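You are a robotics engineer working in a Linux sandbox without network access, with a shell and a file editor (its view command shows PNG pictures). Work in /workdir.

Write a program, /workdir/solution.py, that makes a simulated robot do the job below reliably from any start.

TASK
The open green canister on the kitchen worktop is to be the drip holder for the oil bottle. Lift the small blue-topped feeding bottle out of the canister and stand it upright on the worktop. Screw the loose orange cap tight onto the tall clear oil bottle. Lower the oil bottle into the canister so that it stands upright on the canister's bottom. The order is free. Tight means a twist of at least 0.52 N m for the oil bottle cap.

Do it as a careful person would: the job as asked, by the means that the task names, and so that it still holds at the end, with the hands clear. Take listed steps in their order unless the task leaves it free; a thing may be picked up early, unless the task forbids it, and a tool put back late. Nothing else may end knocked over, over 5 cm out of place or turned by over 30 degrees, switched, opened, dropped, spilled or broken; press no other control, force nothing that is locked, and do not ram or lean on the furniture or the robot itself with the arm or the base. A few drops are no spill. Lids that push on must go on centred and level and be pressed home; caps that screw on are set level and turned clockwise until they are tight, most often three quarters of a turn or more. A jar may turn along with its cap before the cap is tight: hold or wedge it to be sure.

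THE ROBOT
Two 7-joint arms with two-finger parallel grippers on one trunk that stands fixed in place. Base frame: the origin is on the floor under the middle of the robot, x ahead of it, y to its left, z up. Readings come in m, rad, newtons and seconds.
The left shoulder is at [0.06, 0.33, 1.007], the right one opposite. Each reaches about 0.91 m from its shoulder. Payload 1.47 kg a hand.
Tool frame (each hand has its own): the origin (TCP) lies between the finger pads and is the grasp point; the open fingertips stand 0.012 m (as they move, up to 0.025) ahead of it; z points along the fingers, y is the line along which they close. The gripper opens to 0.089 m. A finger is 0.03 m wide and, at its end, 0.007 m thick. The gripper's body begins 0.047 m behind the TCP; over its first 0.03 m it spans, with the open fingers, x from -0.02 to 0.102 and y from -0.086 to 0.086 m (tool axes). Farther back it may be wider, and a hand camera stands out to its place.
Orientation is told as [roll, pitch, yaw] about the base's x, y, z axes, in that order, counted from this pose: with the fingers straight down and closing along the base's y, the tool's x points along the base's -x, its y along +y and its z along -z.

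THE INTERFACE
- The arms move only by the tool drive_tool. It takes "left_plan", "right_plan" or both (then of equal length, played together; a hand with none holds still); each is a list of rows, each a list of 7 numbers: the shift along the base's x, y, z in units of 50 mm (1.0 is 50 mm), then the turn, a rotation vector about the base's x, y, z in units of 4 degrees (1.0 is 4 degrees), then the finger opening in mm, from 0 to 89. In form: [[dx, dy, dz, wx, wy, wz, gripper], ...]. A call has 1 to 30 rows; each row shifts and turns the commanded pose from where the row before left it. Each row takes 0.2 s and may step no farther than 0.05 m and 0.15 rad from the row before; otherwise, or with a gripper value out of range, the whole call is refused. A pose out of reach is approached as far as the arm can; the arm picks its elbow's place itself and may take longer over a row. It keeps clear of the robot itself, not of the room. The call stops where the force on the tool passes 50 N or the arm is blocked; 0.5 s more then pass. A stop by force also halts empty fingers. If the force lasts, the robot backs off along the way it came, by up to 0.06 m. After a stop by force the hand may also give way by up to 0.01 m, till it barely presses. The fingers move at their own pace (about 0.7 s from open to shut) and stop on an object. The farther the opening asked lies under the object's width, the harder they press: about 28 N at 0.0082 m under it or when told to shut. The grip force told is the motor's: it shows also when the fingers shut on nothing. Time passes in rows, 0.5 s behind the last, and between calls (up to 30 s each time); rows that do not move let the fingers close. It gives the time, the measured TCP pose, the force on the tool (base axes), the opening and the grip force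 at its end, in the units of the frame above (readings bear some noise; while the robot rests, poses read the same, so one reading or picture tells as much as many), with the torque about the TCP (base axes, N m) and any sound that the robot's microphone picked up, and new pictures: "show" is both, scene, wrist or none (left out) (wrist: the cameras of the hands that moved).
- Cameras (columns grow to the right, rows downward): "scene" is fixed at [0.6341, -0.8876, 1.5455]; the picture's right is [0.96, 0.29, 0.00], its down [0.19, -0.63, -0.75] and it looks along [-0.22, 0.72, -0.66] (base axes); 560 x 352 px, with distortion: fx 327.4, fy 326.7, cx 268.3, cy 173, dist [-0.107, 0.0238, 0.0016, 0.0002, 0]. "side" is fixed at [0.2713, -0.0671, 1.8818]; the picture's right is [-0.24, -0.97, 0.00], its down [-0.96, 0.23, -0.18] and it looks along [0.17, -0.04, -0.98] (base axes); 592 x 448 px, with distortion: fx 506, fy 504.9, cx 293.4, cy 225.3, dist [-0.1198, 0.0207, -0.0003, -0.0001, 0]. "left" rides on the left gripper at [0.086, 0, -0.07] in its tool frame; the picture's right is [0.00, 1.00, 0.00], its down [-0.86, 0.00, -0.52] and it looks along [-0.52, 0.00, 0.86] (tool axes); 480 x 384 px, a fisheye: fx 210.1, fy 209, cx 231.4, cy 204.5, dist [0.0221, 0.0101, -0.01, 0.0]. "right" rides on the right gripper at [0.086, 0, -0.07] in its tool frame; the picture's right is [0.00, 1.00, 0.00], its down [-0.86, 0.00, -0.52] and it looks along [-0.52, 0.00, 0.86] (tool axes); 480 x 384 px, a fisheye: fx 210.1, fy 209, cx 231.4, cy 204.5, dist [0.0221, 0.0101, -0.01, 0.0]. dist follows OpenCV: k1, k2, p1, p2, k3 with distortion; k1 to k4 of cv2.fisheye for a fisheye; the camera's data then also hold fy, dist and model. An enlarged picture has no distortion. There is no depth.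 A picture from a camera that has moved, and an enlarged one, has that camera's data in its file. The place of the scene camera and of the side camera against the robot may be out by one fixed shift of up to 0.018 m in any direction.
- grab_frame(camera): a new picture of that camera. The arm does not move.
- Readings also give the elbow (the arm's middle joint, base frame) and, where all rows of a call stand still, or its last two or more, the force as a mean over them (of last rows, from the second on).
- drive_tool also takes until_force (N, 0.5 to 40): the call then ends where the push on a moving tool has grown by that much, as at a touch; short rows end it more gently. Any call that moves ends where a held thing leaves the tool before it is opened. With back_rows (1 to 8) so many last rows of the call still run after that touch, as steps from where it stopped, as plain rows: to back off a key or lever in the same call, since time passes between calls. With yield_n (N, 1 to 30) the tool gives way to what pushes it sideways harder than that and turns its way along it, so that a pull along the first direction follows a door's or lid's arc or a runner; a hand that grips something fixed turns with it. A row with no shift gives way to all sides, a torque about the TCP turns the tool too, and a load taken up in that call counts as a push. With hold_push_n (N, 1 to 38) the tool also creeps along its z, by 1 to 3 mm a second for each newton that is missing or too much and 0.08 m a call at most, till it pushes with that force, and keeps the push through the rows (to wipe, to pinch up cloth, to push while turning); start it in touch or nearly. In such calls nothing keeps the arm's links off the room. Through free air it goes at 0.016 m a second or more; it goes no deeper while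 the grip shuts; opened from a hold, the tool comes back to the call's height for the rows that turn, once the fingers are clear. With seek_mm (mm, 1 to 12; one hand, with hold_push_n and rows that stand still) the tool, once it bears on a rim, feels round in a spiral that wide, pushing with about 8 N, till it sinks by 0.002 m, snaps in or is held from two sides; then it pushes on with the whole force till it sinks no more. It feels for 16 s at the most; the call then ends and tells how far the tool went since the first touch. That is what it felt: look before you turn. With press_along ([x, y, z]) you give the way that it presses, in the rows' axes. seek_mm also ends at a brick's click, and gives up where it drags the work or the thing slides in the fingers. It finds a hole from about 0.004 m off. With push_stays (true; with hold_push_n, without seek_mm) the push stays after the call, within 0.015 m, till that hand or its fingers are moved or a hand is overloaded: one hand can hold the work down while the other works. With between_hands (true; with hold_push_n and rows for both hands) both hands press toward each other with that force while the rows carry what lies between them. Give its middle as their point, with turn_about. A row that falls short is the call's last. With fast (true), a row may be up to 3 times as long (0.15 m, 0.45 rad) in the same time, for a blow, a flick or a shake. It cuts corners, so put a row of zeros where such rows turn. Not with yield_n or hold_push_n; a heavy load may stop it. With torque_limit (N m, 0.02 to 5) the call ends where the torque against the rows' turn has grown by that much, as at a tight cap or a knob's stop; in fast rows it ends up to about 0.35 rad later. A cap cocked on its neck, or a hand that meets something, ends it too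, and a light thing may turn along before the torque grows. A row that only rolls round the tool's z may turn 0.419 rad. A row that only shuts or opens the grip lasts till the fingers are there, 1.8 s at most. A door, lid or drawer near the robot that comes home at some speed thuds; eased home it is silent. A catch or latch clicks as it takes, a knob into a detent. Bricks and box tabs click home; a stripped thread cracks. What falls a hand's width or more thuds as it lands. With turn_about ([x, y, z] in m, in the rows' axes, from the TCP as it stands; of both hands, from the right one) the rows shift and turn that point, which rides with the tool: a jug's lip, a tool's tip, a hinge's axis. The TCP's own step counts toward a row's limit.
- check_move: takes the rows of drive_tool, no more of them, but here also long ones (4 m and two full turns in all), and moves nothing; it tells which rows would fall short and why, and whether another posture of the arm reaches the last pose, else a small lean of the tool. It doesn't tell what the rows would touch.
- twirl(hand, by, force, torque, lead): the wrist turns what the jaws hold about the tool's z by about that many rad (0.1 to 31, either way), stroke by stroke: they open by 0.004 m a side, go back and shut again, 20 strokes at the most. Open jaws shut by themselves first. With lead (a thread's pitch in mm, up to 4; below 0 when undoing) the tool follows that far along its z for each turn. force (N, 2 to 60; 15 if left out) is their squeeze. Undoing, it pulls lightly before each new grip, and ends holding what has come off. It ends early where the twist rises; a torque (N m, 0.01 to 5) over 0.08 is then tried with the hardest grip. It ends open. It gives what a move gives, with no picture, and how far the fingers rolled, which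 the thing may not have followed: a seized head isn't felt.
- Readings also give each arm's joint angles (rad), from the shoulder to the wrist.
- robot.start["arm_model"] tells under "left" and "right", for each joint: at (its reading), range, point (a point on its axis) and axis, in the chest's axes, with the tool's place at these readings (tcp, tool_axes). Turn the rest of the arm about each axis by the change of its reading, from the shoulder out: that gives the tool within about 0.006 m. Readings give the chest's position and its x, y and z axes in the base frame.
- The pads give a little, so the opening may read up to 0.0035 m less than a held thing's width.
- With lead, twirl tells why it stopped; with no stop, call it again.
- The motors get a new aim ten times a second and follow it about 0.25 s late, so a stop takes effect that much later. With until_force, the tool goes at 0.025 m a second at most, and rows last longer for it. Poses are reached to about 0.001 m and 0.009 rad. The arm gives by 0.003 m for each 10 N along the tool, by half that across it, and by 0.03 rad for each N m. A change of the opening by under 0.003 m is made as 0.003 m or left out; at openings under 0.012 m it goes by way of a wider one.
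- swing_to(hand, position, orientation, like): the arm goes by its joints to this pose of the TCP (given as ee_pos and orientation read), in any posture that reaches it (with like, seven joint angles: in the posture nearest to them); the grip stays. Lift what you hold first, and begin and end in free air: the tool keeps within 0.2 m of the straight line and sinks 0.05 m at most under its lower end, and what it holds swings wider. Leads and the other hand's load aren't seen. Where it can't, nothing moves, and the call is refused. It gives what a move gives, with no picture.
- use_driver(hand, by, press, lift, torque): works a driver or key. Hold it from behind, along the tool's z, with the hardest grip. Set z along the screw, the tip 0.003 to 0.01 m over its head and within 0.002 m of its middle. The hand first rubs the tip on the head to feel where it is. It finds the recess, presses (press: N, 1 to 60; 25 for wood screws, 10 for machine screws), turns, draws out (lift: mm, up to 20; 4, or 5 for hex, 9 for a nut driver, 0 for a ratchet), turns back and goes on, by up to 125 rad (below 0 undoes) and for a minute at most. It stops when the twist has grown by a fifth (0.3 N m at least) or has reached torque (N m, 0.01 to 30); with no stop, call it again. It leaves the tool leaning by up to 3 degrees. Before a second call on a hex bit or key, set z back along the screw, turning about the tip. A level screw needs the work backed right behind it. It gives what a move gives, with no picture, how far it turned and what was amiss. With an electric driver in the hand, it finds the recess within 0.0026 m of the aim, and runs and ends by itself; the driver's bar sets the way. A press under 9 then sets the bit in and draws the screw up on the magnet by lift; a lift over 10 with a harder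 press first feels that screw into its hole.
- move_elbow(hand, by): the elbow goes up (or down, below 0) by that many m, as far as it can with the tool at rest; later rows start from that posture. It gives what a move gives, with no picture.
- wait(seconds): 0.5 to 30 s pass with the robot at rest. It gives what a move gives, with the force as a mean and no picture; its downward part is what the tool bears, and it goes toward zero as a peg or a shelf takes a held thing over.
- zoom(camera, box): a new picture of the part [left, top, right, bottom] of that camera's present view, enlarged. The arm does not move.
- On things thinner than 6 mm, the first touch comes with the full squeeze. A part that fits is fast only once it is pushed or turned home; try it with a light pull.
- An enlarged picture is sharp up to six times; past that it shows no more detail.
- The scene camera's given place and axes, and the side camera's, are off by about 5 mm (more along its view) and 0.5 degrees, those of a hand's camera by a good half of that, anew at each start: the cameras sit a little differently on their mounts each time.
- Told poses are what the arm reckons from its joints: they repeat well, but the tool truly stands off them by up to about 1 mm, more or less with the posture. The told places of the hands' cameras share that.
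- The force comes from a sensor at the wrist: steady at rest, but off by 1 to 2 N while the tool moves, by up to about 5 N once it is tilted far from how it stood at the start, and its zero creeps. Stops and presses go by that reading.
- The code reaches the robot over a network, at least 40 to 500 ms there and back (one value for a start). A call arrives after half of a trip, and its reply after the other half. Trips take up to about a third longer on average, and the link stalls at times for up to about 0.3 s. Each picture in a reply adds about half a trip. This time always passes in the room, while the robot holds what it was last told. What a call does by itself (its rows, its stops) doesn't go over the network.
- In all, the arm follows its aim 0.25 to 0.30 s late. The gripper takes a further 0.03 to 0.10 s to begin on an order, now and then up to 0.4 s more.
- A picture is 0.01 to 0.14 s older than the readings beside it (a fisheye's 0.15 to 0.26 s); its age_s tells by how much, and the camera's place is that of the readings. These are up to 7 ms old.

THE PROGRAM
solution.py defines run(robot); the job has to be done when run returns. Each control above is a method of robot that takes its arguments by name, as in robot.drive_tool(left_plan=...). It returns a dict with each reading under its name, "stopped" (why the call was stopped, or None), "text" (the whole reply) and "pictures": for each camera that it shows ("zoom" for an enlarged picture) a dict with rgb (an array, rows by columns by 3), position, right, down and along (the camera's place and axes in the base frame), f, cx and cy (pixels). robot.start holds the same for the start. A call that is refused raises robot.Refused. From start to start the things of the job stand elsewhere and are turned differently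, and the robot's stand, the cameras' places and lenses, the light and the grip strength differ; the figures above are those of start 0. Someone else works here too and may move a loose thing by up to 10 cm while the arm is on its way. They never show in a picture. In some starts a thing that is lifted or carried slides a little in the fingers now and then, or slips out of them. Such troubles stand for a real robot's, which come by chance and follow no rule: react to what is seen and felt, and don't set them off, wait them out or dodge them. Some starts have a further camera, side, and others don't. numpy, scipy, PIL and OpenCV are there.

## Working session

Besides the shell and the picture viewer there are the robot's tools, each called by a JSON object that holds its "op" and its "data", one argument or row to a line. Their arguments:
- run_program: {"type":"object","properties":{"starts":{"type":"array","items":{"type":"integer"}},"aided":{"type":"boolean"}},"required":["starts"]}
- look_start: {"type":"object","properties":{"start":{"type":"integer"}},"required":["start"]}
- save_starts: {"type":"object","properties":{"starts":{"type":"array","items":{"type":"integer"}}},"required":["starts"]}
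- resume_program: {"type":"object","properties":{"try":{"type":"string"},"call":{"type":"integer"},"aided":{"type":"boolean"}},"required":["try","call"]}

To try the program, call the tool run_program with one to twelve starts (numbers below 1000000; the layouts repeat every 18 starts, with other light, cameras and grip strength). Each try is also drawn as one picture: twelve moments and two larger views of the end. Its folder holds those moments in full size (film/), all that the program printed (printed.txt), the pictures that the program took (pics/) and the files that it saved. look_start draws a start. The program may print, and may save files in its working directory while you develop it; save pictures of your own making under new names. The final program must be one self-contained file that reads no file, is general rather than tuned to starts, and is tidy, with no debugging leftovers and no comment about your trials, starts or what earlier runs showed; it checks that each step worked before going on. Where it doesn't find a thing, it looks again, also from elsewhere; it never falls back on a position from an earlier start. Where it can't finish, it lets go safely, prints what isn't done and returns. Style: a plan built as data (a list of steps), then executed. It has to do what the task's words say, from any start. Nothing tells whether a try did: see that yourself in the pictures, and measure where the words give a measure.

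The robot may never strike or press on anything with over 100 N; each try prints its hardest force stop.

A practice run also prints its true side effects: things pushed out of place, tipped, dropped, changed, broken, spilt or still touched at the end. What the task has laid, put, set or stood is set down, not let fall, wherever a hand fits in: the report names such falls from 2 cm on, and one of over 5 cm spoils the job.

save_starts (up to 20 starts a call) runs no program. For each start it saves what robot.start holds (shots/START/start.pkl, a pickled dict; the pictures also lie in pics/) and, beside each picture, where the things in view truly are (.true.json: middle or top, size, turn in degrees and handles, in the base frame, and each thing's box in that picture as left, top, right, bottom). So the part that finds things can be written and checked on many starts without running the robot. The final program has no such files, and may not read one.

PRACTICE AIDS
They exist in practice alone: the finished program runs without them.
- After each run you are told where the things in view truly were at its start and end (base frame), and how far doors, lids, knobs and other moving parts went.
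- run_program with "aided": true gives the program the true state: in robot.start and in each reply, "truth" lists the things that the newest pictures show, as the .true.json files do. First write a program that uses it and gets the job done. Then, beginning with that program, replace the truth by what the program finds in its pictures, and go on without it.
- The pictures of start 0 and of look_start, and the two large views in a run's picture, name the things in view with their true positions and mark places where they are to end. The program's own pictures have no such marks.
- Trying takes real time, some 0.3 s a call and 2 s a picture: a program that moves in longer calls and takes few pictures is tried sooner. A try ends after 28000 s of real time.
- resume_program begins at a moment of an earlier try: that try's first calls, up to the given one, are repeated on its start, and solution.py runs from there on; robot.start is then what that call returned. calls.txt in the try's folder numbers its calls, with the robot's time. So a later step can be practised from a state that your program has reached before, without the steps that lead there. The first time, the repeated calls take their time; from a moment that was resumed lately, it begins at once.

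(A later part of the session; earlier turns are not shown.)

View /workdir/runs/007_start0/film.png

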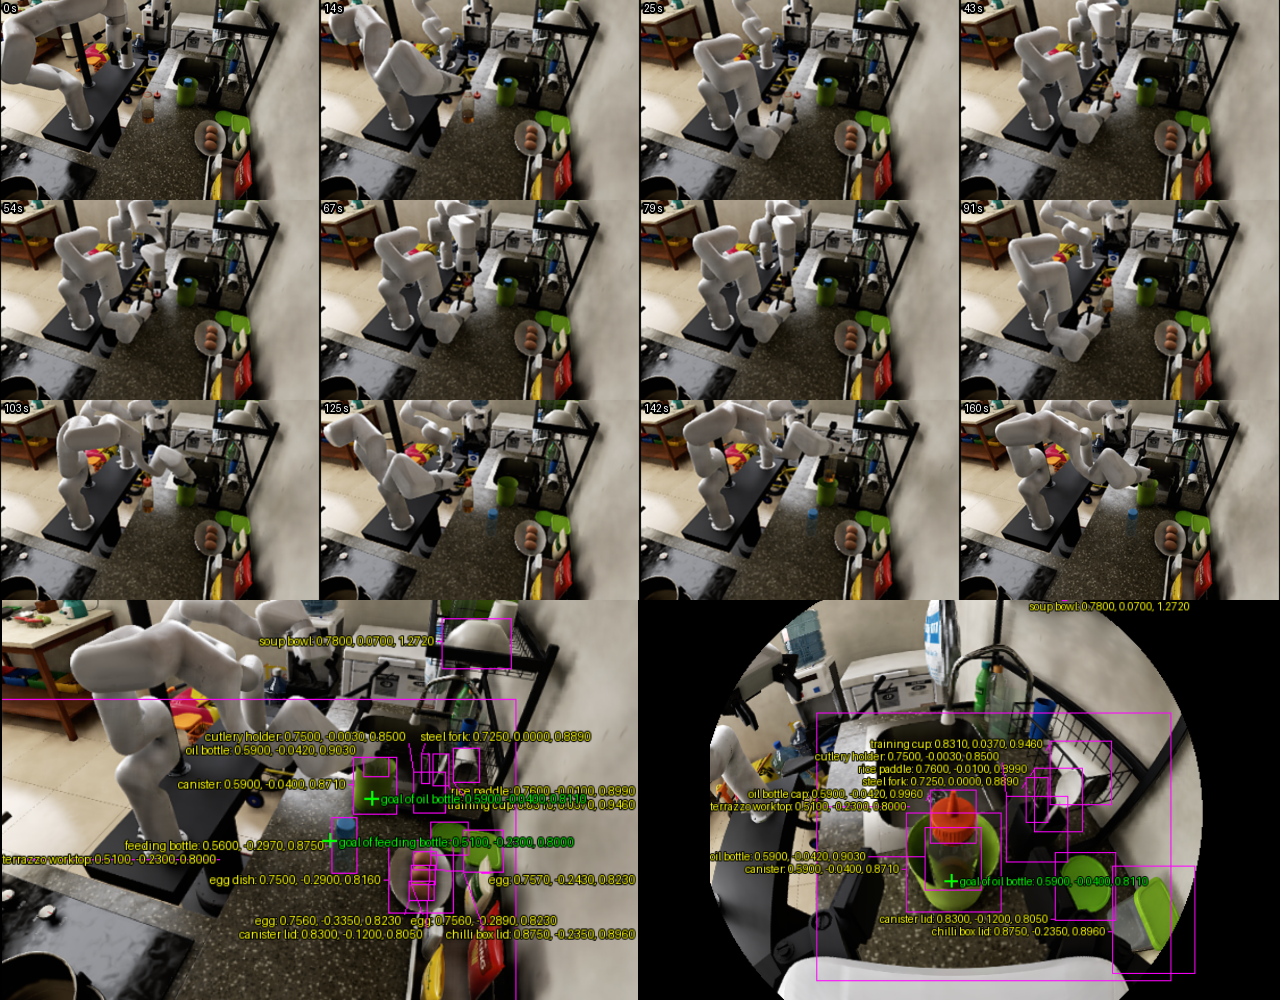

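{"op": "run_program", "data": {
  "starts": [1,2,3,4,5,6,7,8],
  "aided": true
}}

```text
start 1: the program ran to its end; ended at 130 s after 132 calls; force stops 0; side effects: none; picture: runs/008_start1/film.png
truly, at the start (base frame, m): feeding bottle middle [0.69, 0.01, 0.879], turned -90.0 degrees; terrazzo worktop top [0.61, -0.18, 0.8], turned -90.0 degrees; oil bottle middle [0.701, -0.141, 0.899], turned 121.0 degrees; canister middle [0.69, 0.01, 0.871], turned -90.0 degrees
truly, at the end (base frame, m): feeding bottle middle [0.668, -0.25, 0.875], turned -93.0 degrees; terrazzo worktop top [0.61, -0.18, 0.8], turned -90.0 degrees; oil bottle middle [0.488, 0.041, 0.831], turned 154.0 degrees; canister middle [0.689, 0.009, 0.871], turned -90.0 degrees; steel fork middle [0.825, 0.05, 0.889], turned -161.0 degrees; rice paddle middle [0.86, 0.04, 0.899], turned 0.0 degrees; oil bottle cap middle [0.528, 0.125, 0.831], turned 154.0 degrees; cutlery holder middle [0.85, 0.047, 0.85], turned -90.0 degrees; egg middle [0.857, -0.193, 0.823], turned -5.0 degrees; training cup middle [0.931, 0.087, 0.946], turned -12.0 degrees; egg middle [0.856, -0.239, 0.823], turned -2.0 degrees; egg dish middle [0.85, -0.24, 0.816], turned -90.0 degrees; egg middle [0.856, -0.285, 0.823], turned 0.0 degrees; canister lid middle [0.93, -0.07, 0.805], turned -90.0 degrees; chilli box lid middle [0.975, -0.185, 0.896], turned -90.0 degrees; chilli box middle [0.975, -0.185, 0.849], turned -90.0 degrees
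86] F [-0.7, 0.5, 0.3] M [-0.09, -0.06, -0.08] w 0.064 0.1 q [-0.134, 0.384, 0.497, 1.464, 0.469, 0.958, -1.164] 
fin right t 89.9 p [0.6897, 0.0076, 0.948] F [-0.6, 0.0, 0.3] M [-0.02, -0.06, -0.06] w 0.064 0.1 q [0.009, 0.63, 0.489, 1.517, 0.435, 0.634, -1.201] 
fgrip right t 91.5 p [0.6892, 0.0077, 0.9478] F [-0.5, 0.0, -0.1] M [0.01, -0.04, -0.05] w 0.046 28.0 q [0.009, 0.628, 0.49, 1.518, 0.435, 0.634, -1.203] 
   SEEN 93.2 feeding bottle [0.695, 0.011, 0.88] tilt 3
fup right t 95.6 p [0.6892, 0.007, 1.1027] F [-0.3, 0.4, -1.0] M [0.01, -0.05, -0.06] w 0.042 28.0 q [0.044, 0.539, 0.457, 1.213, 0.344, 0.981, -0.991] 
   SEEN 95.6 feeding bottle [0.695, 0.01, 1.014] tilt 3
fcarry right t 99.0 p [0.6612, -0.2503, 1.1033] F [-0.2, 0.5, -0.5] M [-0.03, -0.02, -0.05] w 0.042 27.4 q [-0.431, 0.297, 0.4, 1.478, 0.595, 1.25, -1.468] 
   SEEN 99.0 feeding bottle [0.666, -0.247, 1.014] tilt 3
fdown right t 102.1 p [0.6593, -0.2505, 0.9647] F [-0.4, 0.2, 0.6] M [-0.01, -0.03, -0.05] w 0.042 27.9 q [-0.419, 0.361, 0.401, 1.763, 0.663, 0.953, -1.674] STOP stopped in row 2 (right hand): the force on the tool changed by as much as was asked; the commanded pose now lies on the row's line, as far along as t
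   SEEN 104.5 feeding bottle [0.668, -0.25, 0.875] tilt 0
oover right t 106.6 p [0.4417, -0.1774, 1.0777] F [-0.5, 0.2, 0.2] M [-0.03, -0.02, -0.09] w 0.0744 0.1 q [-0.482, -0.452, 0.272, 2.494, 1.344, 1.428, -2.04] 
ogrip right t 111.2 p [0.4653, -0.0876, 0.9906] F [-0.5, -0.1, -0.2] M [0.05, -0.04, -0.1] w 0.042 27.7 q [-0.379, -0.223, 0.525, 2.515, 1.613, 1.103, -2.227] 
   SEEN 112.2 oil bottle [0.465, -0.087, 0.919] tilt 1
   SEEN 112.2 oil bottle cap [0.465, -0.088, 1.011] tilt 1
oup right t 114.1 p [0.4655, -0.0882, 1.1165] F [-0.5, 0.1, 0.0] M [0.01, -0.02, -0.08] w 0.0 22.1 q [-0.396, -0.44, 0.454, 2.372, 1.475, 1.25, -1.873] STOP stopped in row 7 (right hand): the held thing left the tool; the commanded pose is now the measured one
   SEEN 114.1 oil bottle [0.496, 0.037, 0.831] tilt 90
   SEEN 114.1 oil bottle cap [0.536, 0.121, 0.831] tilt 90
   SEEN 114.1 oil bottle [0.49, 0.04, 0.831] tilt 90
   SEEN 114.1 oil bottle cap [0.53, 0.124, 0.831] tilt 90
ocarry right t 117.7 p [0.6885, 0.0095, 1.1507] F [-0.7, 0.0, 0.4] M [-0.02, -0.03, -0.11] w 0.0 22.9 q [-0.152, 0.463, 0.586, 1.421, 1.002, 0.834, -1.539] 
odown right t 127.2 p [0.688, 0.0085, 0.9809] F [-0.3, -0.1, 0.4] M [-0.04, 0.0, -0.05] w 0.0 22.3 q [-0.19, 0.642, 0.644, 1.616, 1.192, 0.665, -1.96]

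start 2: the program ran to its end; ended at 122 s after 129 calls; force stops 0; side effects: none; picture: runs/008_start2/film.png
truly, at the start (base frame, m): feeding bottle middle [0.59, 0.01, 0.879], turned -90.0 degrees; terrazzo worktop top [0.51, -0.18, 0.8], turned -90.0 degrees; oil bottle middle [0.395, -0.385, 0.899], turned 81.0 degrees; canister middle [0.59, 0.01, 0.871], turned -90.0 degrees; melamine plate middle [0.788, 0.465, 1.283], turned -90.0 degrees; melamine plate middle [0.788, 0.429, 1.295], turned -89.0 degrees; melamine plate middle [0.788, 0.395, 1.314], turned -89.0 degrees; drinking glass middle [0.74, 0.27, 1.291], turned -90.0 degrees; carrier bag middle [0.75, 0.737, 1.063], turned -90.0 degrees
truly, at the end (base frame, m): feeding bottle middle [0.561, -0.246, 0.875], turned -91.0 degrees; terrazzo worktop top [0.51, -0.18, 0.8], turned -90.0 degrees; oil bottle middle [0.592, 0.012, 0.903], turned 76.0 degrees; canister middle [0.59, 0.01, 0.871], turned -90.0 degrees; oil bottle cap middle [0.592, 0.012, 0.996], turned -70.0 degrees; steel fork middle [0.725, 0.05, 0.889], turned -161.0 degrees; rice paddle middle [0.76, 0.04, 0.899], turned 0.0 degrees; cutlery holder middle [0.75, 0.047, 0.85], turned -90.0 degrees; egg middle [0.757, -0.193, 0.823], turned -5.0 degrees; training cup middle [0.831, 0.087, 0.946], turned -12.0 degrees; egg middle [0.756, -0.239, 0.823], turned -2.0 degrees; egg dish middle [0.75, -0.24, 0.816], turned -90.0 degrees; soup bowl middle [0.78, 0.12, 1.272], turned -90.0 degrees; chilli box lid middle [0.875, -0.185, 0.896], turned -90.0 degrees; egg middle [0.756, -0.285, 0.823], turned 0.0 degrees; canister lid middle [0.83, -0.07, 0.805], turned -90.0 degrees
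truly, parts that move: rice cooker lever slides from 0 (shut) to 18 (open) mm: -0 at the start, -0 to -0 on the way, -0 at the end; rice cooker lid turns from 0 (shut) to 88 (open) degrees: -0 at the start, -0 to -0 on the way, -0 at the end; back burner knob turns from 0 (shut) to 160 (open) degrees: 0 at the start, 0 to 0 on the way, 0 at the end
3, 0.4] M [-0.01, -0.07, -0.06] w 0.064 0.1 q [0.168, 0.302, 0.33, 1.927, 0.792, 0.555, -1.407] 
fgrip right t 83.0 p [0.59, 0.0071, 0.9477] F [-0.8, -0.2, 0.4] M [-0.02, -0.06, -0.05] w 0.0464 28.4 q [0.168, 0.302, 0.33, 1.929, 0.792, 0.555, -1.407] 
   SEEN 83.9 feeding bottle [0.591, 0.009, 0.899] tilt 0
fup right t 86.3 p [0.5893, 0.0067, 1.103] F [-0.5, -0.2, -0.1] M [0.0, -0.02, -0.03] w 0.0464 28.0 q [0.166, 0.157, 0.283, 1.693, 0.595, 0.88, -1.11] 
   SEEN 86.3 feeding bottle [0.591, 0.01, 1.034] tilt 0
fcarry right t 90.0 p [0.5592, -0.2491, 1.1021] F [-0.8, -0.2, 0.1] M [-0.02, -0.06, -0.06] w 0.0464 27.8 q [-0.122, -0.077, 0.005, 1.901, 0.721, 1.25, -1.588] 
   SEEN 90.0 feeding bottle [0.561, -0.247, 1.033] tilt 0
fdown right t 94.2 p [0.5608, -0.2494, 0.9438] F [-1.0, 0.0, 1.2] M [-0.06, -0.05, -0.08] w 0.046 27.9 q [-0.099, 0.065, 0.019, 2.166, 0.887, 0.942, -1.883] STOP stopped in row 8 (right hand): the force on the tool changed by as much as was asked; the commanded pose now lies on the row's line, as far along as t
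   SEEN 96.7 feeding bottle [0.561, -0.246, 0.875] tilt 0
oover right t 98.4 p [0.3755, -0.2136, 1.0775] F [-1.4, -0.1, 1.3] M [-0.16, 0.01, -0.15] w 0.0749 0.1 q [-0.141, -0.667, -0.178, 2.665, 1.114, 1.389, -1.969] 
ogrip right t 103.0 p [0.3996, -0.1241, 0.9905] F [-1.3, 0.2, 1.1] M [-0.18, 0.01, -0.15] w 0.0412 26.9 q [0.042, -0.457, 0.031, 2.749, 1.487, 1.082, -2.203] 
   SEEN 104.0 oil bottle [0.401, -0.124, 0.919] tilt 0
   SEEN 104.0 oil bottle cap [0.401, -0.124, 1.011] tilt 0
oup right t 106.3 p [0.4002, -0.1239, 1.1506] F [-1.2, 0.2, -0.6] M [-0.13, -0.01, -0.16] w 0.0412 26.9 q [-0.007, -0.674, 0.033, 2.506, 1.269, 1.22, -1.721] 
   SEEN 106.3 oil bottle [0.401, -0.123, 1.059] tilt 0
   SEEN 106.3 oil bottle cap [0.401, -0.123, 1.152] tilt 0
ocarry right t 109.8 p [0.59, 0.0109, 1.149] F [-1.1, 0.3, 0.0] M [-0.21, 0.02, -0.16] w 0.0412 27.1 q [0.115, 0.084, 0.239, 1.838, 1.332, 0.885, -1.71] 
   SEEN 109.8 oil bottle [0.59, 0.012, 1.058] tilt 0
   SEEN 109.8 oil bottle cap [0.591, 0.011, 1.15] tilt 0
odown right t 119.0 p [0.5901, 0.0115, 0.9944] F [-1.0, -0.1, 1.0] M [-0.19, 0.02, -0.12] w 0.0412 26.6 q [0.117, 0.26, 0.26, 1.991, 1.585, 0.808, -2.145] STOP stopped in row 9 (right hand): the force on the tool changed by as much as was asked; the commanded pose now lies on the row's line, as far along as t
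   SEEN 121.5 oil bottle [0.592, 0.012, 0.903] tilt 0
   SEEN 121.5 oil bottle cap [0.592, 0.012, 0.996] tilt 0

start 3: the program ran to its end; ended at 132 s after 128 calls; force stops 0; side effects: none; picture: runs/008_start3/film.png
truly, at the start (base frame, m): feeding bottle middle [0.64, -0.04, 0.879], turned -90.0 degrees; terrazzo worktop top [0.56, -0.23, 0.8], turned -90.0 degrees; oil bottle middle [0.606, -0.272, 0.899], turned 152.0 degrees; canister middle [0.64, -0.04, 0.871], turned -90.0 degrees
truly, at the end (base frame, m): feeding bottle middle [0.611, -0.297, 0.875], turned -90.0 degrees; terrazzo worktop top [0.56, -0.23, 0.8], turned -90.0 degrees; oil bottle middle [0.638, -0.039, 0.903], turned 169.0 degrees; canister middle [0.64, -0.04, 0.871], turned -90.0 degrees; oil bottle cap middle [0.638, -0.039, 0.996], turned 8.0 degrees; steel fork middle [0.775, 0.0, 0.889], turned -161.0 degrees; rice paddle middle [0.81, -0.01, 0.899], turned 0.0 degrees; cutlery holder middle [0.8, -0.003, 0.85], turned -90.0 degrees; egg middle [0.807, -0.243, 0.823], turned -5.0 degrees; training cup middle [0.881, 0.037, 0.946], turned -12.0 degrees; egg middle [0.806, -0.289, 0.823], turned -2.0 degrees; egg dish middle [0.8, -0.29, 0.816], turned -90.0 degrees; soup bowl middle [0.83, 0.07, 1.272], turned -90.0 degrees; chilli box lid middle [0.925, -0.235, 0.896], turned -90.0 degrees; canister lid middle [0.88, -0.12, 0.805], turned -90.0 degrees; egg middle [0.806, -0.335, 0.823], turned 0.0 degrees
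 -0.2] M [0.04, -0.02, 0.0] w 0.064 0.1 q [-0.038, 0.403, 0.431, 1.805, 0.674, 0.635, -1.412] 
fgrip right t 89.5 p [0.6393, -0.0424, 0.9479] F [0.2, -0.2, -0.2] M [0.04, -0.01, 0.02] w 0.0464 28.1 q [-0.038, 0.401, 0.431, 1.805, 0.675, 0.635, -1.412] 
   SEEN 90.6 feeding bottle [0.64, -0.04, 0.898] tilt 0
fup right t 93.2 p [0.6393, -0.0422, 1.1029] F [0.5, 0.1, -1.2] M [0.04, 0.03, 0.03] w 0.0464 28.4 q [-0.033, 0.278, 0.396, 1.545, 0.541, 0.963, -1.157] 
   SEEN 93.2 feeding bottle [0.64, -0.04, 1.034] tilt 0
fcarry right t 96.8 p [0.6098, -0.3, 1.1022] F [0.3, -0.1, -0.4] M [0.01, 0.02, 0.01] w 0.0464 28.1 q [-0.389, 0.133, 0.188, 1.655, 0.693, 1.339, -1.623] 
   SEEN 96.8 feeding bottle [0.611, -0.298, 1.033] tilt 0
fdown right t 101.3 p [0.6095, -0.2996, 0.9441] F [0.3, -0.6, 0.4] M [0.06, 0.05, 0.04] w 0.0464 28.0 q [-0.365, 0.239, 0.201, 1.944, 0.787, 1.014, -1.876] STOP stopped in row 7 (right hand): the force on the tool changed by as much as was asked; the commanded pose now lies on the row's line, as far along as t
   SEEN 103.8 feeding bottle [0.611, -0.297, 0.875] tilt 0
oover right t 106.0 p [0.4085, -0.2465, 1.0773] F [0.0, 0.0, 0.0] M [0.0, -0.01, 0.0] w 0.0748 0.0 q [-0.442, -0.476, 0.003, 2.522, 1.152, 1.545, -2.075] 
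ogrip right t 111.1 p [0.4331, -0.1586, 0.9901] F [-0.1, -0.5, 0.1] M [0.01, -0.04, 0.01] w 0.0416 27.4 q [-0.314, -0.328, 0.227, 2.632, 1.436, 1.248, -2.251] 
   SEEN 112.2 oil bottle [0.433, -0.158, 0.919] tilt 0
   SEEN 112.2 oil bottle cap [0.433, -0.158, 1.012] tilt 0
oup right t 114.8 p [0.4334, -0.1589, 1.1503] F [0.0, 0.0, -1.7] M [-0.01, -0.03, -0.01] w 0.0413 26.2 q [-0.332, -0.545, 0.168, 2.402, 1.306, 1.421, -1.831] 
   SEEN 114.8 oil bottle [0.434, -0.158, 1.059] tilt 0
   SEEN 114.8 oil bottle cap [0.434, -0.158, 1.152] tilt 0
ocarry right t 118.5 p [0.64, -0.0396, 1.1502] F [0.0, 0.1, -1.6] M [-0.01, -0.03, -0.02] w 0.0413 26.5 q [-0.161, 0.209, 0.419, 1.695, 1.227, 0.963, -1.7] 
   SEEN 118.5 oil bottle [0.64, -0.038, 1.059] tilt 0
   SEEN 118.5 oil bottle cap [0.64, -0.039, 1.151] tilt 0
odown right t 128.2 p [0.6398, -0.0399, 0.994] F [0.2, 0.5, -0.4] M [0.03, -0.1, -0.03] w 0.0413 27.0 q [-0.155, 0.384, 0.433, 1.857, 1.391, 0.853, -2.077] STOP stopped in row 9 (right hand): the force on the tool changed by as much as was asked; the commanded pose now lies on the row's line, as far along as t
   SEEN 131.5 oil bottle [0.638, -0.039, 0.903] tilt 0
   SEEN 131.5 oil bottle cap [0.638, -0.039, 0.996] tilt 0

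start 4: the program ran to its end; ended at 160 s after 127 calls; force stops 0; side effects: none; picture: runs/008_start4/film.png
truly, at the start (base frame, m): feeding bottle middle [0.69, -0.04, 0.879], turned -90.0 degrees; terrazzo worktop top [0.61, -0.23, 0.8], turned -90.0 degrees; oil bottle middle [0.612, -0.339, 0.899], turned -167.0 degrees; canister middle [0.69, -0.04, 0.871], turned -90.0 degrees
truly, at the end (base frame, m): feeding bottle middle [0.661, -0.298, 0.875], turned -90.0 degrees; terrazzo worktop top [0.61, -0.23, 0.8], turned -90.0 degrees; oil bottle middle [0.692, -0.038, 0.903], turned -149.0 degrees; canister middle [0.69, -0.04, 0.871], turned -90.0 degrees; oil bottle cap middle [0.692, -0.038, 0.996], turned 10.0 degrees; steel fork middle [0.825, 0.0, 0.889], turned -161.0 degrees; rice paddle middle [0.86, -0.01, 0.899], turned 0.0 degrees; cutlery holder middle [0.85, -0.003, 0.85], turned -90.0 degrees; egg middle [0.857, -0.243, 0.823], turned -5.0 degrees; training cup middle [0.931, 0.037, 0.946], turned -12.0 degrees; egg middle [0.856, -0.289, 0.823], turned -2.0 degrees; egg dish middle [0.85, -0.29, 0.816], turned -90.0 degrees; soup bowl middle [0.88, 0.07, 1.272], turned -90.0 degrees; chilli box lid middle [0.975, -0.235, 0.896], turned -90.0 degrees; canister lid middle [0.93, -0.12, 0.805], turned -90.0 degrees; egg middle [0.856, -0.335, 0.823], turned 0.0 degrees
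truly, parts that move: rice cooker lever slides from 0 (shut) to 18 (open) mm: -0 at the start, -0 to -0 on the way, -0 at the end
 p [0.69, -0.0416, 0.9477] F [-0.3, 0.3, 0.6] M [-0.04, -0.06, -0.05] w 0.046 28.2 q [0.016, 0.557, 0.365, 1.571, 0.588, 0.709, -1.356] 
   SEEN 108.1 feeding bottle [0.69, -0.04, 0.899] tilt 0
fup right t 111.4 p [0.6898, -0.0413, 1.1021] F [0.4, 0.6, 0.2] M [-0.07, 0.01, 0.0] w 0.046 27.8 q [0.035, 0.468, 0.333, 1.279, 0.473, 1.033, -1.119] 
   SEEN 111.4 feeding bottle [0.69, -0.039, 1.034] tilt 0
fcarry right t 116.0 p [0.6607, -0.3005, 1.1026] F [0.3, 0.6, 0.2] M [-0.08, 0.01, 0.0] w 0.0455 27.6 q [-0.382, 0.311, 0.23, 1.431, 0.639, 1.339, -1.552] 
   SEEN 116.0 feeding bottle [0.661, -0.299, 1.034] tilt 0
fdown right t 121.4 p [0.66, -0.2995, 0.9436] F [0.2, 0.2, 0.9] M [-0.05, -0.01, -0.01] w 0.0455 27.8 q [-0.372, 0.398, 0.243, 1.737, 0.716, 1.019, -1.798] STOP stopped in row 7 (right hand): the force on the tool changed by as much as was asked; the commanded pose now lies on the row's line, as far along as t
   SEEN 124.3 feeding bottle [0.661, -0.298, 0.875] tilt 0
oover right t 127.2 p [0.4405, -0.2292, 1.0769] F [-0.3, -0.1, 0.7] M [-0.01, -0.06, -0.07] w 0.0744 0.2 q [-0.482, -0.393, 0.126, 2.457, 1.23, 1.501, -2.082] 
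ogrip right t 134.0 p [0.4649, -0.1393, 0.9906] F [0.1, 0.1, 1.1] M [-0.08, -0.03, -0.06] w 0.0416 28.3 q [-0.326, -0.227, 0.316, 2.534, 1.485, 1.18, -2.239] 
   SEEN 135.3 oil bottle [0.465, -0.139, 0.919] tilt 0
   SEEN 135.3 oil bottle cap [0.465, -0.139, 1.012] tilt 0
oup right t 138.6 p [0.4647, -0.1393, 1.1504] F [-0.4, 0.0, -0.5] M [-0.05, -0.05, -0.09] w 0.0416 27.7 q [-0.356, -0.447, 0.264, 2.316, 1.344, 1.354, -1.817] 
   SEEN 138.6 oil bottle [0.465, -0.139, 1.059] tilt 0
   SEEN 138.6 oil bottle cap [0.465, -0.139, 1.152] tilt 0
ocarry right t 143.8 p [0.69, -0.0404, 1.1505] F [-0.4, 0.5, -0.6] M [-0.07, -0.06, -0.11] w 0.0416 28.0 q [-0.148, 0.4, 0.433, 1.463, 1.11, 0.967, -1.62] 
   SEEN 143.8 oil bottle [0.69, -0.04, 1.058] tilt 1
   SEEN 143.8 oil bottle cap [0.69, -0.04, 1.151] tilt 1
   SEEN 143.8 oil bottle [0.69, -0.04, 1.059] tilt 0
   SEEN 143.8 oil bottle cap [0.69, -0.04, 1.151] tilt 0
odown right t 155.2 p [0.6901, -0.0394, 0.9947] F [-0.2, 0.4, 0.7] M [0.02, -0.08, -0.09] w 0.0416 28.0 q [-0.206, 0.557, 0.522, 1.653, 1.246, 0.806, -1.99] STOP stopped in row 9 (right hand): the force on the tool changed by as much as was asked; the commanded pose now lies on the row's line, as far along as t
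   SEEN 158.3 oil bottle [0.692, -0.038, 0.903] tilt 0
   SEEN 158.3 oil bottle cap [0.692, -0.038, 0.996] tilt 0

start 5: the program ran to its end; ended at 150 s after 132 calls; force stops 0; side effects: none; picture: runs/008_start5/film.png
truly, at the start (base frame, m): feeding bottle middle [0.64, -0.04, 0.879], turned -90.0 degrees; terrazzo worktop top [0.56, -0.23, 0.8], turned -90.0 degrees; oil bottle middle [0.454, -0.419, 0.899], turned -141.0 degrees; canister middle [0.64, -0.04, 0.871], turned -90.0 degrees; oil bottle cap middle [0.47, -0.05, 0.81], turned -90.0 degrees
truly, at the end (base frame, m): feeding bottle middle [0.596, -0.292, 0.875], turned -91.0 degrees; terrazzo worktop top [0.56, -0.23, 0.8], turned -90.0 degrees; oil bottle middle [0.432, -0.158, 0.899], turned -142.0 degrees; canister middle [0.64, -0.04, 0.871], turned -90.0 degrees; oil bottle cap middle [0.432, -0.158, 0.992], turned -72.0 degrees; steel fork middle [0.775, 0.0, 0.889], turned -161.0 degrees; rice paddle middle [0.81, -0.01, 0.899], turned 0.0 degrees; cutlery holder middle [0.8, -0.003, 0.85], turned -90.0 degrees; egg middle [0.807, -0.243, 0.823], turned -5.0 degrees; training cup middle [0.881, 0.037, 0.946], turned -12.0 degrees; egg middle [0.806, -0.289, 0.823], turned -2.0 degrees; egg dish middle [0.8, -0.29, 0.816], turned -90.0 degrees; egg middle [0.806, -0.335, 0.823], turned 0.0 degrees; canister lid middle [0.88, -0.12, 0.805], turned -90.0 degrees; chilli box lid middle [0.925, -0.235, 0.896], turned -90.0 degrees; soup bowl middle [0.83, 0.07, 1.272], turned -90.0 degrees
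truly, parts that move: rice cooker lever slides from 0 (shut) to 18 (open) mm: -0 at the start, -0 to -0 on the way, -0 at the end
 0.4] M [0.02, -0.05, 0.04] w 0.0637 0.1 q [0.009, 0.133, 0.197, 1.728, 0.686, 1.011, -1.349] 
fin right t 102.4 p [0.6391, -0.0421, 0.9478] F [-0.3, -0.1, 0.4] M [-0.02, -0.05, 0.05] w 0.0637 0.0 q [0.103, 0.382, 0.267, 1.798, 0.763, 0.668, -1.464] 
fgrip right t 104.4 p [0.6392, -0.0425, 0.9481] F [-0.4, -0.6, 0.5] M [0.01, -0.07, 0.04] w 0.0461 26.6 q [0.101, 0.384, 0.267, 1.794, 0.761, 0.675, -1.47] 
   SEEN 105.5 feeding bottle [0.64, -0.04, 0.899] tilt 1
fup right t 108.2 p [0.6394, -0.0432, 1.1029] F [-0.2, -0.3, 0.0] M [0.01, -0.04, 0.05] w 0.0461 26.9 q [0.101, 0.269, 0.23, 1.538, 0.599, 0.99, -1.196] 
   SEEN 108.2 feeding bottle [0.64, -0.04, 1.034] tilt 1
fcarry right t 112.0 p [0.6088, -0.3001, 1.1029] F [-0.7, -0.4, -0.1] M [0.02, -0.08, 0.01] w 0.0461 26.1 q [-0.241, 0.122, 0.026, 1.662, 0.714, 1.342, -1.63] 
   SEEN 112.0 feeding bottle [0.61, -0.297, 1.034] tilt 1
fdown right t 115.6 p [0.6109, -0.2997, 0.9642] F [-0.4, -0.2, 0.5] M [-0.02, -0.06, 0.03] w 0.0428 25.7 q [-0.227, 0.216, 0.045, 1.911, 0.799, 1.075, -1.861] STOP stopped in row 2 (right hand): the force on the tool changed by as much as was asked; the commanded pose now lies on the row's line, as far along as t
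   SEEN 118.2 feeding bottle [0.596, -0.292, 0.875] tilt 0
oover right t 120.5 p [0.409, -0.2486, 1.077] F [-0.6, -0.8, 0.5] M [-0.01, -0.04, 0.06] w 0.0752 0.1 q [-0.307, -0.478, -0.113, 2.527, 1.122, 1.492, -2.056] 
ogrip right t 126.0 p [0.4331, -0.1584, 0.9899] F [-1.0, -0.6, 1.0] M [-0.05, -0.04, 0.04] w 0.0418 26.3 q [-0.143, -0.326, 0.075, 2.635, 1.412, 1.19, -2.241] 
   SEEN 127.8 oil bottle [0.437, -0.16, 0.9] tilt 2
   SEEN 127.8 oil bottle cap [0.434, -0.159, 0.992] tilt 2
oup right t 129.9 p [0.4329, -0.1587, 1.0977] F [-0.7, -0.6, 0.8] M [-0.06, -0.05, 0.03] w 0.0 19.5 q [-0.18, -0.506, 0.077, 2.505, 1.299, 1.295, -1.929] STOP stopped in row 6 (right hand): the held thing left the tool; the commanded pose is now the measured one
   SEEN 129.9 oil bottle [0.431, -0.158, 0.899] tilt 1
   SEEN 129.9 oil bottle cap [0.43, -0.158, 0.992] tilt 1
   SEEN 129.9 oil bottle [0.432, -0.157, 0.899] tilt 0
   SEEN 129.9 oil bottle cap [0.432, -0.156, 0.992] tilt 0
ocarry right t 134.9 p [0.6401, -0.0406, 1.1512] F [-0.7, -0.6, 0.9] M [-0.06, -0.05, 0.04] w 0.0 20.0 q [-0.03, 0.202, 0.264, 1.686, 1.25, 0.997, -1.703] 
odown right t 145.2 p [0.6395, -0.0405, 0.9799] F [-0.8, -0.7, 0.7] M [-0.04, -0.06, 0.04] w 0.0 20.5 q [-0.035, 0.389, 0.29, 1.864, 1.456, 0.892, -2.121]

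start 6: the program ran to its end; ended at 137 s after 128 calls; force stops 0; side effects: none; picture: runs/008_start6/film.png
truly, at the start (base frame, m): feeding bottle middle [0.59, -0.04, 0.879], turned -90.0 degrees; terrazzo worktop top [0.51, -0.23, 0.8], turned -90.0 degrees; oil bottle middle [0.366, -0.193, 0.899], turned -139.0 degrees; canister middle [0.59, -0.04, 0.871], turned -90.0 degrees
truly, at the end (base frame, m): feeding bottle middle [0.563, -0.298, 0.875], turned -90.0 degrees; terrazzo worktop top [0.51, -0.23, 0.8], turned -90.0 degrees; oil bottle middle [0.591, -0.041, 0.903], turned -146.0 degrees; canister middle [0.59, -0.04, 0.871], turned -90.0 degrees; oil bottle cap middle [0.591, -0.041, 0.996], turned 9.0 degrees; steel fork middle [0.725, 0.0, 0.889], turned -161.0 degrees; rice paddle middle [0.76, -0.01, 0.899], turned 0.0 degrees; cutlery holder middle [0.75, -0.003, 0.85], turned -90.0 degrees; egg middle [0.757, -0.243, 0.823], turned -5.0 degrees; training cup middle [0.831, 0.037, 0.946], turned -12.0 degrees; egg middle [0.756, -0.289, 0.823], turned -2.0 degrees; egg dish middle [0.75, -0.29, 0.816], turned -90.0 degrees; soup bowl middle [0.78, 0.07, 1.272], turned -90.0 degrees; chilli box lid middle [0.875, -0.235, 0.896], turned -90.0 degrees; egg middle [0.756, -0.335, 0.823], turned 0.0 degrees; canister lid middle [0.83, -0.12, 0.805], turned -90.0 degrees
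, -0.03, -0.09] w 0.0637 0.1 q [0.218, 0.23, 0.171, 1.991, 0.887, 0.637, -1.539] 
fgrip right t 92.7 p [0.5887, -0.0425, 0.9481] F [-0.6, 1.0, 1.1] M [-0.23, -0.04, -0.08] w 0.0456 27.9 q [0.218, 0.23, 0.171, 1.993, 0.887, 0.637, -1.539] 
   SEEN 93.7 feeding bottle [0.591, -0.04, 0.899] tilt 0
fup right t 96.6 p [0.5894, -0.0423, 1.1026] F [-0.2, 0.8, 0.9] M [-0.23, 0.02, -0.04] w 0.0456 27.8 q [0.208, 0.093, 0.134, 1.756, 0.663, 0.942, -1.22] 
   SEEN 96.6 feeding bottle [0.591, -0.04, 1.034] tilt 0
fcarry right t 100.2 p [0.5586, -0.2992, 1.1028] F [-0.5, 0.9, 0.7] M [-0.22, -0.03, -0.08] w 0.0456 28.2 q [-0.079, -0.04, -0.154, 1.847, 0.707, 1.344, -1.662] 
   SEEN 100.2 feeding bottle [0.56, -0.298, 1.034] tilt 1
fdown right t 104.8 p [0.5608, -0.2997, 0.9438] F [-0.2, 0.9, 1.9] M [-0.22, -0.01, -0.06] w 0.0456 27.7 q [-0.066, 0.089, -0.136, 2.124, 0.859, 1.033, -1.958] STOP stopped in row 7 (right hand): the force on the tool changed by as much as was asked; the commanded pose now lies on the row's line, as far along as t
   SEEN 107.5 feeding bottle [0.563, -0.298, 0.875] tilt 0
oover right t 109.5 p [0.3766, -0.2623, 1.0764] F [-1.2, 1.9, 1.6] M [-0.34, -0.01, -0.24] w 0.0753 0.0 q [-0.164, -0.597, -0.309, 2.594, 0.998, 1.47, -2.009] 
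ogrip right t 114.9 p [0.4006, -0.1733, 0.9903] F [-2.2, 2.2, 4.2] M [-0.12, 0.1, -0.19] w 0.0413 27.8 q [0.014, -0.452, -0.134, 2.742, 1.326, 1.168, -2.215] 
   SEEN 116.1 oil bottle [0.402, -0.175, 0.919] tilt 0
   SEEN 116.1 oil bottle cap [0.402, -0.175, 1.012] tilt 1
oup right t 118.7 p [0.4016, -0.1737, 1.1501] F [-0.9, 1.2, 0.3] M [-0.32, 0.0, -0.17] w 0.0413 27.2 q [-0.024, -0.66, -0.106, 2.491, 1.164, 1.314, -1.758] 
   SEEN 118.7 oil bottle [0.403, -0.175, 1.059] tilt 0
   SEEN 118.7 oil bottle cap [0.402, -0.175, 1.152] tilt 0
ocarry right t 123.4 p [0.589, -0.0407, 1.151] F [-1.4, 1.6, 0.1] M [-0.33, -0.02, -0.26] w 0.0413 27.6 q [0.131, 0.026, 0.099, 1.89, 1.323, 0.995, -1.747] 
   SEEN 123.4 oil bottle [0.59, -0.042, 1.06] tilt 0
   SEEN 123.4 oil bottle cap [0.59, -0.042, 1.152] tilt 0
odown right t 133.4 p [0.5899, -0.0398, 0.9946] F [-1.3, 1.7, 1.5] M [-0.3, -0.03, -0.24] w 0.0413 27.6 q [0.129, 0.209, 0.117, 2.051, 1.55, 0.934, -2.157] STOP stopped in row 9 (right hand): the force on the tool changed by as much as was asked; the commanded pose now lies on the row's line, as far along as t
   SEEN 135.9 oil bottle [0.591, -0.041, 0.903] tilt 0
   SEEN 135.9 oil bottle cap [0.591, -0.041, 0.996] tilt 0

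start 7: the program crashed; ended at 60 s after 54 calls; force stops 0; side effects: oil bottle is still touched; picture: runs/008_start7/film.png
truly, at the start (base frame, m): feeding bottle middle [0.64, -0.04, 0.879], turned -90.0 degrees; terrazzo worktop top [0.56, -0.23, 0.8], turned -90.0 degrees; oil bottle middle [0.474, -0.448, 0.899], turned -104.0 degrees; canister middle [0.64, -0.04, 0.871], turned -90.0 degrees
truly, at the end (base frame, m): feeding bottle middle [0.64, -0.04, 0.879], turned -90.0 degrees; terrazzo worktop top [0.56, -0.23, 0.8], turned -90.0 degrees; oil bottle middle [0.433, -0.157, 0.899], turned -100.0 degrees; canister middle [0.64, -0.04, 0.871], turned -90.0 degrees; oil bottle cap middle [0.47, -0.05, 0.81], turned -90.0 degrees; steel fork middle [0.775, 0.0, 0.889], turned -178.0 degrees; rice paddle middle [0.81, -0.01, 0.899], turned 0.0 degrees; cutlery holder middle [0.8, -0.003, 0.85], turned -90.0 degrees; egg middle [0.807, -0.243, 0.823], turned -5.0 degrees; egg dish middle [0.8, -0.29, 0.816], turned -90.0 degrees; egg middle [0.807, -0.289, 0.823], turned -2.0 degrees; egg middle [0.806, -0.335, 0.823], turned 0.0 degrees
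truly, parts that move: rice cooker lever slides from 0 (shut) to 18 (open) mm: -0 at the start, -0 to -0 on the way, -0 at the end; back burner knob turns from 0 (shut) to 160 (open) degrees: 0 at the start, 0 to 0 on the way, 0 at the end
 [-0.8, 0.9, 1.2] M [-0.4, 0.05, -0.14] w 0.057 27.2 q [-0.586, 0.744, -0.271, 1.812, 1.115, 2.035, -2.704] 
carry right t 29.4 p [0.4323, -0.1575, 0.885] F [-1.2, 1.0, 0.9] M [-0.38, 0.02, -0.18] w 0.057 26.9 q [-0.182, 0.374, -0.033, 2.461, 1.464, 1.616, -2.834] 
   SEEN 29.4 oil bottle [0.433, -0.158, 0.909] tilt 0
down right t 31.7 p [0.4326, -0.1575, 0.8751] F [-0.7, 1.0, 3.0] M [-0.38, 0.03, -0.13] w 0.057 26.7 q [-0.182, 0.407, -0.031, 2.449, 1.463, 1.613, -2.857] STOP stopped in row 5 (right hand): the force on the tool changed by as much as was asked; the commanded pose now lies on the row's line, as far along as t
   SEEN 31.7 oil bottle [0.433, -0.157, 0.899] tilt 0
hover left t 35.3 p [0.433, -0.157, 1.06] F [-0.1, 0.1, 0.3] M [-0.02, -0.01, 0.01] w 0.0602 0.1 q [0.719, 0.555, 0.33, 1.037, -0.171, 1.576, -1.269] 
hover left t 41.0 p [0.4324, -0.1576, 1.0596] F [-0.1, 0.2, 0.1] M [-0.03, -0.01, 0.0] w 0.0602 0.1 q [0.353, 1.201, 1.951, 0.944, -1.464, 2.089, -3.063] 
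   SHORT [-0.0298 -0.0877 -0.0013]
   SHORT [-0.0132 -0.0327  0.0476]
   SHORT [-0.0107 -0.0274  0.1015]
   SHORT [-0.0092 -0.025   0.128 ]
capgrip left t 49.8 p [0.4609, -0.075, 0.9556] F [0.0, 0.2, 0.1] M [-0.03, 0.0, 0.0] w 0.0 22.0 q [-0.01, 1.585, 2.112, 1.513, -1.613, 2.114, -3.061] 
   SHORT [-0.0096 -0.0205 -0.0815]
capover left t 53.6 p [0.459, -0.0753, 0.9824] F [-0.1, 0.2, 0.1] M [-0.04, -0.02, 0.0] w 0.0 22.3 q [-0.009, 1.491, 2.089, 1.461, -1.534, 2.096, -3.058] 
   SHORT [ 0.026   0.0817 -0.0776]
   SHORT [0.0238 0.0691 0.0151]
seat left t 58.8 p [0.4458, -0.1132, 0.9374] F [-0.1, 0.2, 0.2] M [-0.04, -0.01, 0.0] w 0.0 22.0 q [0.068, 1.573, 2.053, 1.461, -1.623, 2.053, -3.042] 
Traceback (most recent call last):
  File "solution.py", line 111, in run
    try: job(robot,b)
         ~~~^^^^^^^^^
  File "solution.py", line 151, in job
    r=b.rel('left',w=(0,0,-.2*n),n=n,hold_push_n=5,torque_limit=.2,tag='turn')
  File "solution.py", line 41, in rel
    r=s.r.drive_tool(**{h+'_plan':rows},**k); s.note(r,h,tag); return r
Refused: the rows must be a list of 1 to 30 entries

start 8: the program crashed; ended at 43 s after 54 calls; force stops 0; side effects: oil bottle is still touched; picture: runs/008_start8/film.png
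truly, at the start (base frame, m): feeding bottle middle [0.64, -0.04, 0.879], turned -90.0 degrees; terrazzo worktop top [0.56, -0.23, 0.8], turned -90.0 degrees; oil bottle middle [0.49, -0.138, 0.899], turned -41.0 degrees; canister middle [0.64, -0.04, 0.871], turned -90.0 degrees; oil bottle cap middle [0.47, -0.05, 0.81], turned -90.0 degrees
truly, at the end (base frame, m): feeding bottle middle [0.64, -0.04, 0.879], turned -90.0 degrees; terrazzo worktop top [0.56, -0.23, 0.8], turned -90.0 degrees; oil bottle middle [0.433, -0.16, 0.9], turned -30.0 degrees; canister middle [0.64, -0.04, 0.871], turned -90.0 degrees; oil bottle cap middle [0.47, -0.05, 0.81], turned -90.0 degrees; steel fork middle [0.775, 0.0, 0.889], turned -178.0 degrees; egg middle [0.807, -0.243, 0.823], turned -5.0 degrees; rice paddle middle [0.81, -0.01, 0.899], turned 0.0 degrees; egg dish middle [0.8, -0.29, 0.816], turned -90.0 degrees; cutlery holder middle [0.8, -0.003, 0.85], turned -90.0 degrees; egg middle [0.807, -0.289, 0.823], turned -2.0 degrees; egg middle [0.806, -0.335, 0.823], turned 0.0 degrees
26.2 q [-0.117, 0.379, -0.099, 2.449, 1.464, 1.642, -2.833] 
   SEEN 22.0 oil bottle [0.433, -0.157, 0.909] tilt 0
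down right t 23.7 p [0.4332, -0.1566, 0.8762] F [-0.5, 0.9, -3.2] M [0.33, -0.03, -0.06] w 0.0572 26.5 q [-0.117, 0.412, -0.094, 2.438, 1.468, 1.639, -2.854] STOP stopped in row 4 (right hand): the force on the tool changed by as much as was asked; the commanded pose now lies on the row's line, as far along as t
   SEEN 23.7 oil bottle [0.433, -0.157, 0.899] tilt 0
hover left t 26.8 p [0.4336, -0.1569, 1.0607] F [0.6, 0.1, -0.3] M [-0.04, 0.1, -0.01] w 0.0601 0.0 q [0.67, 0.567, 0.414, 1.03, -0.218, 1.585, -1.251] 
hover left t 31.1 p [0.4334, -0.1559, 1.0596] F [0.6, 0.1, -0.5] M [-0.02, 0.08, 0.0] w 0.0601 0.1 q [0.34, 1.204, 1.957, 0.956, -1.461, 2.087, -3.058] 
   SHORT [-0.0323 -0.0926 -0.0009]
   SHORT [-0.0144 -0.0442  0.0622]
   SHORT [-0.0125 -0.0365  0.1062]
   SHORT [-0.0113 -0.0315  0.1245]
capgrip left t 37.2 p [0.4587, -0.0816, 0.9521] F [0.5, 0.0, 0.1] M [0.0, 0.09, -0.01] w 0.0 21.8 q [-0.028, 1.534, 2.044, 1.508, -1.553, 2.046, -3.063] 
   SHORT [-0.0098 -0.0284 -0.0957]
capover left t 40.3 p [0.4547, -0.0911, 0.9803] F [0.3, 0.0, -0.1] M [0.0, 0.05, -0.01] w 0.0 22.4 q [0.023, 1.463, 2.053, 1.426, -1.518, 2.063, -3.06] 
   SHORT [ 0.0217  0.0649 -0.0797]
   SHORT [0.0276 0.0798 0.0195]
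seat left t 42.7 p [0.4452, -0.1188, 0.9752] F [1.8, 2.8, 1.7] M [0.0, 0.06, 0.02] w 0.0 22.5 q [0.098, 1.442, 2.014, 1.36, -1.522, 2.035, -3.058] STOP stopped in row 3 (left hand): the force on the tool changed by as much as was asked; the commanded pose now lies on the row's line, as far along as th
   SEEN 42.7 oil bottle [0.433, -0.16, 0.9] tilt 1
Traceback (most recent call last):
  File "solution.py", line 111, in run
    try: job(robot,b)
         ~~~^^^^^^^^^
  File "solution.py", line 151, in job
    r=b.rel('left',w=(0,0,-.2*n),n=n,hold_push_n=5,torque_limit=.2,tag='turn')
  File "solution.py", line 41, in rel
    r=s.r.drive_tool(**{h+'_plan':rows},**k); s.note(r,h,tag); return r
Refused: the rows must be a list of 1 to 30 entries
```

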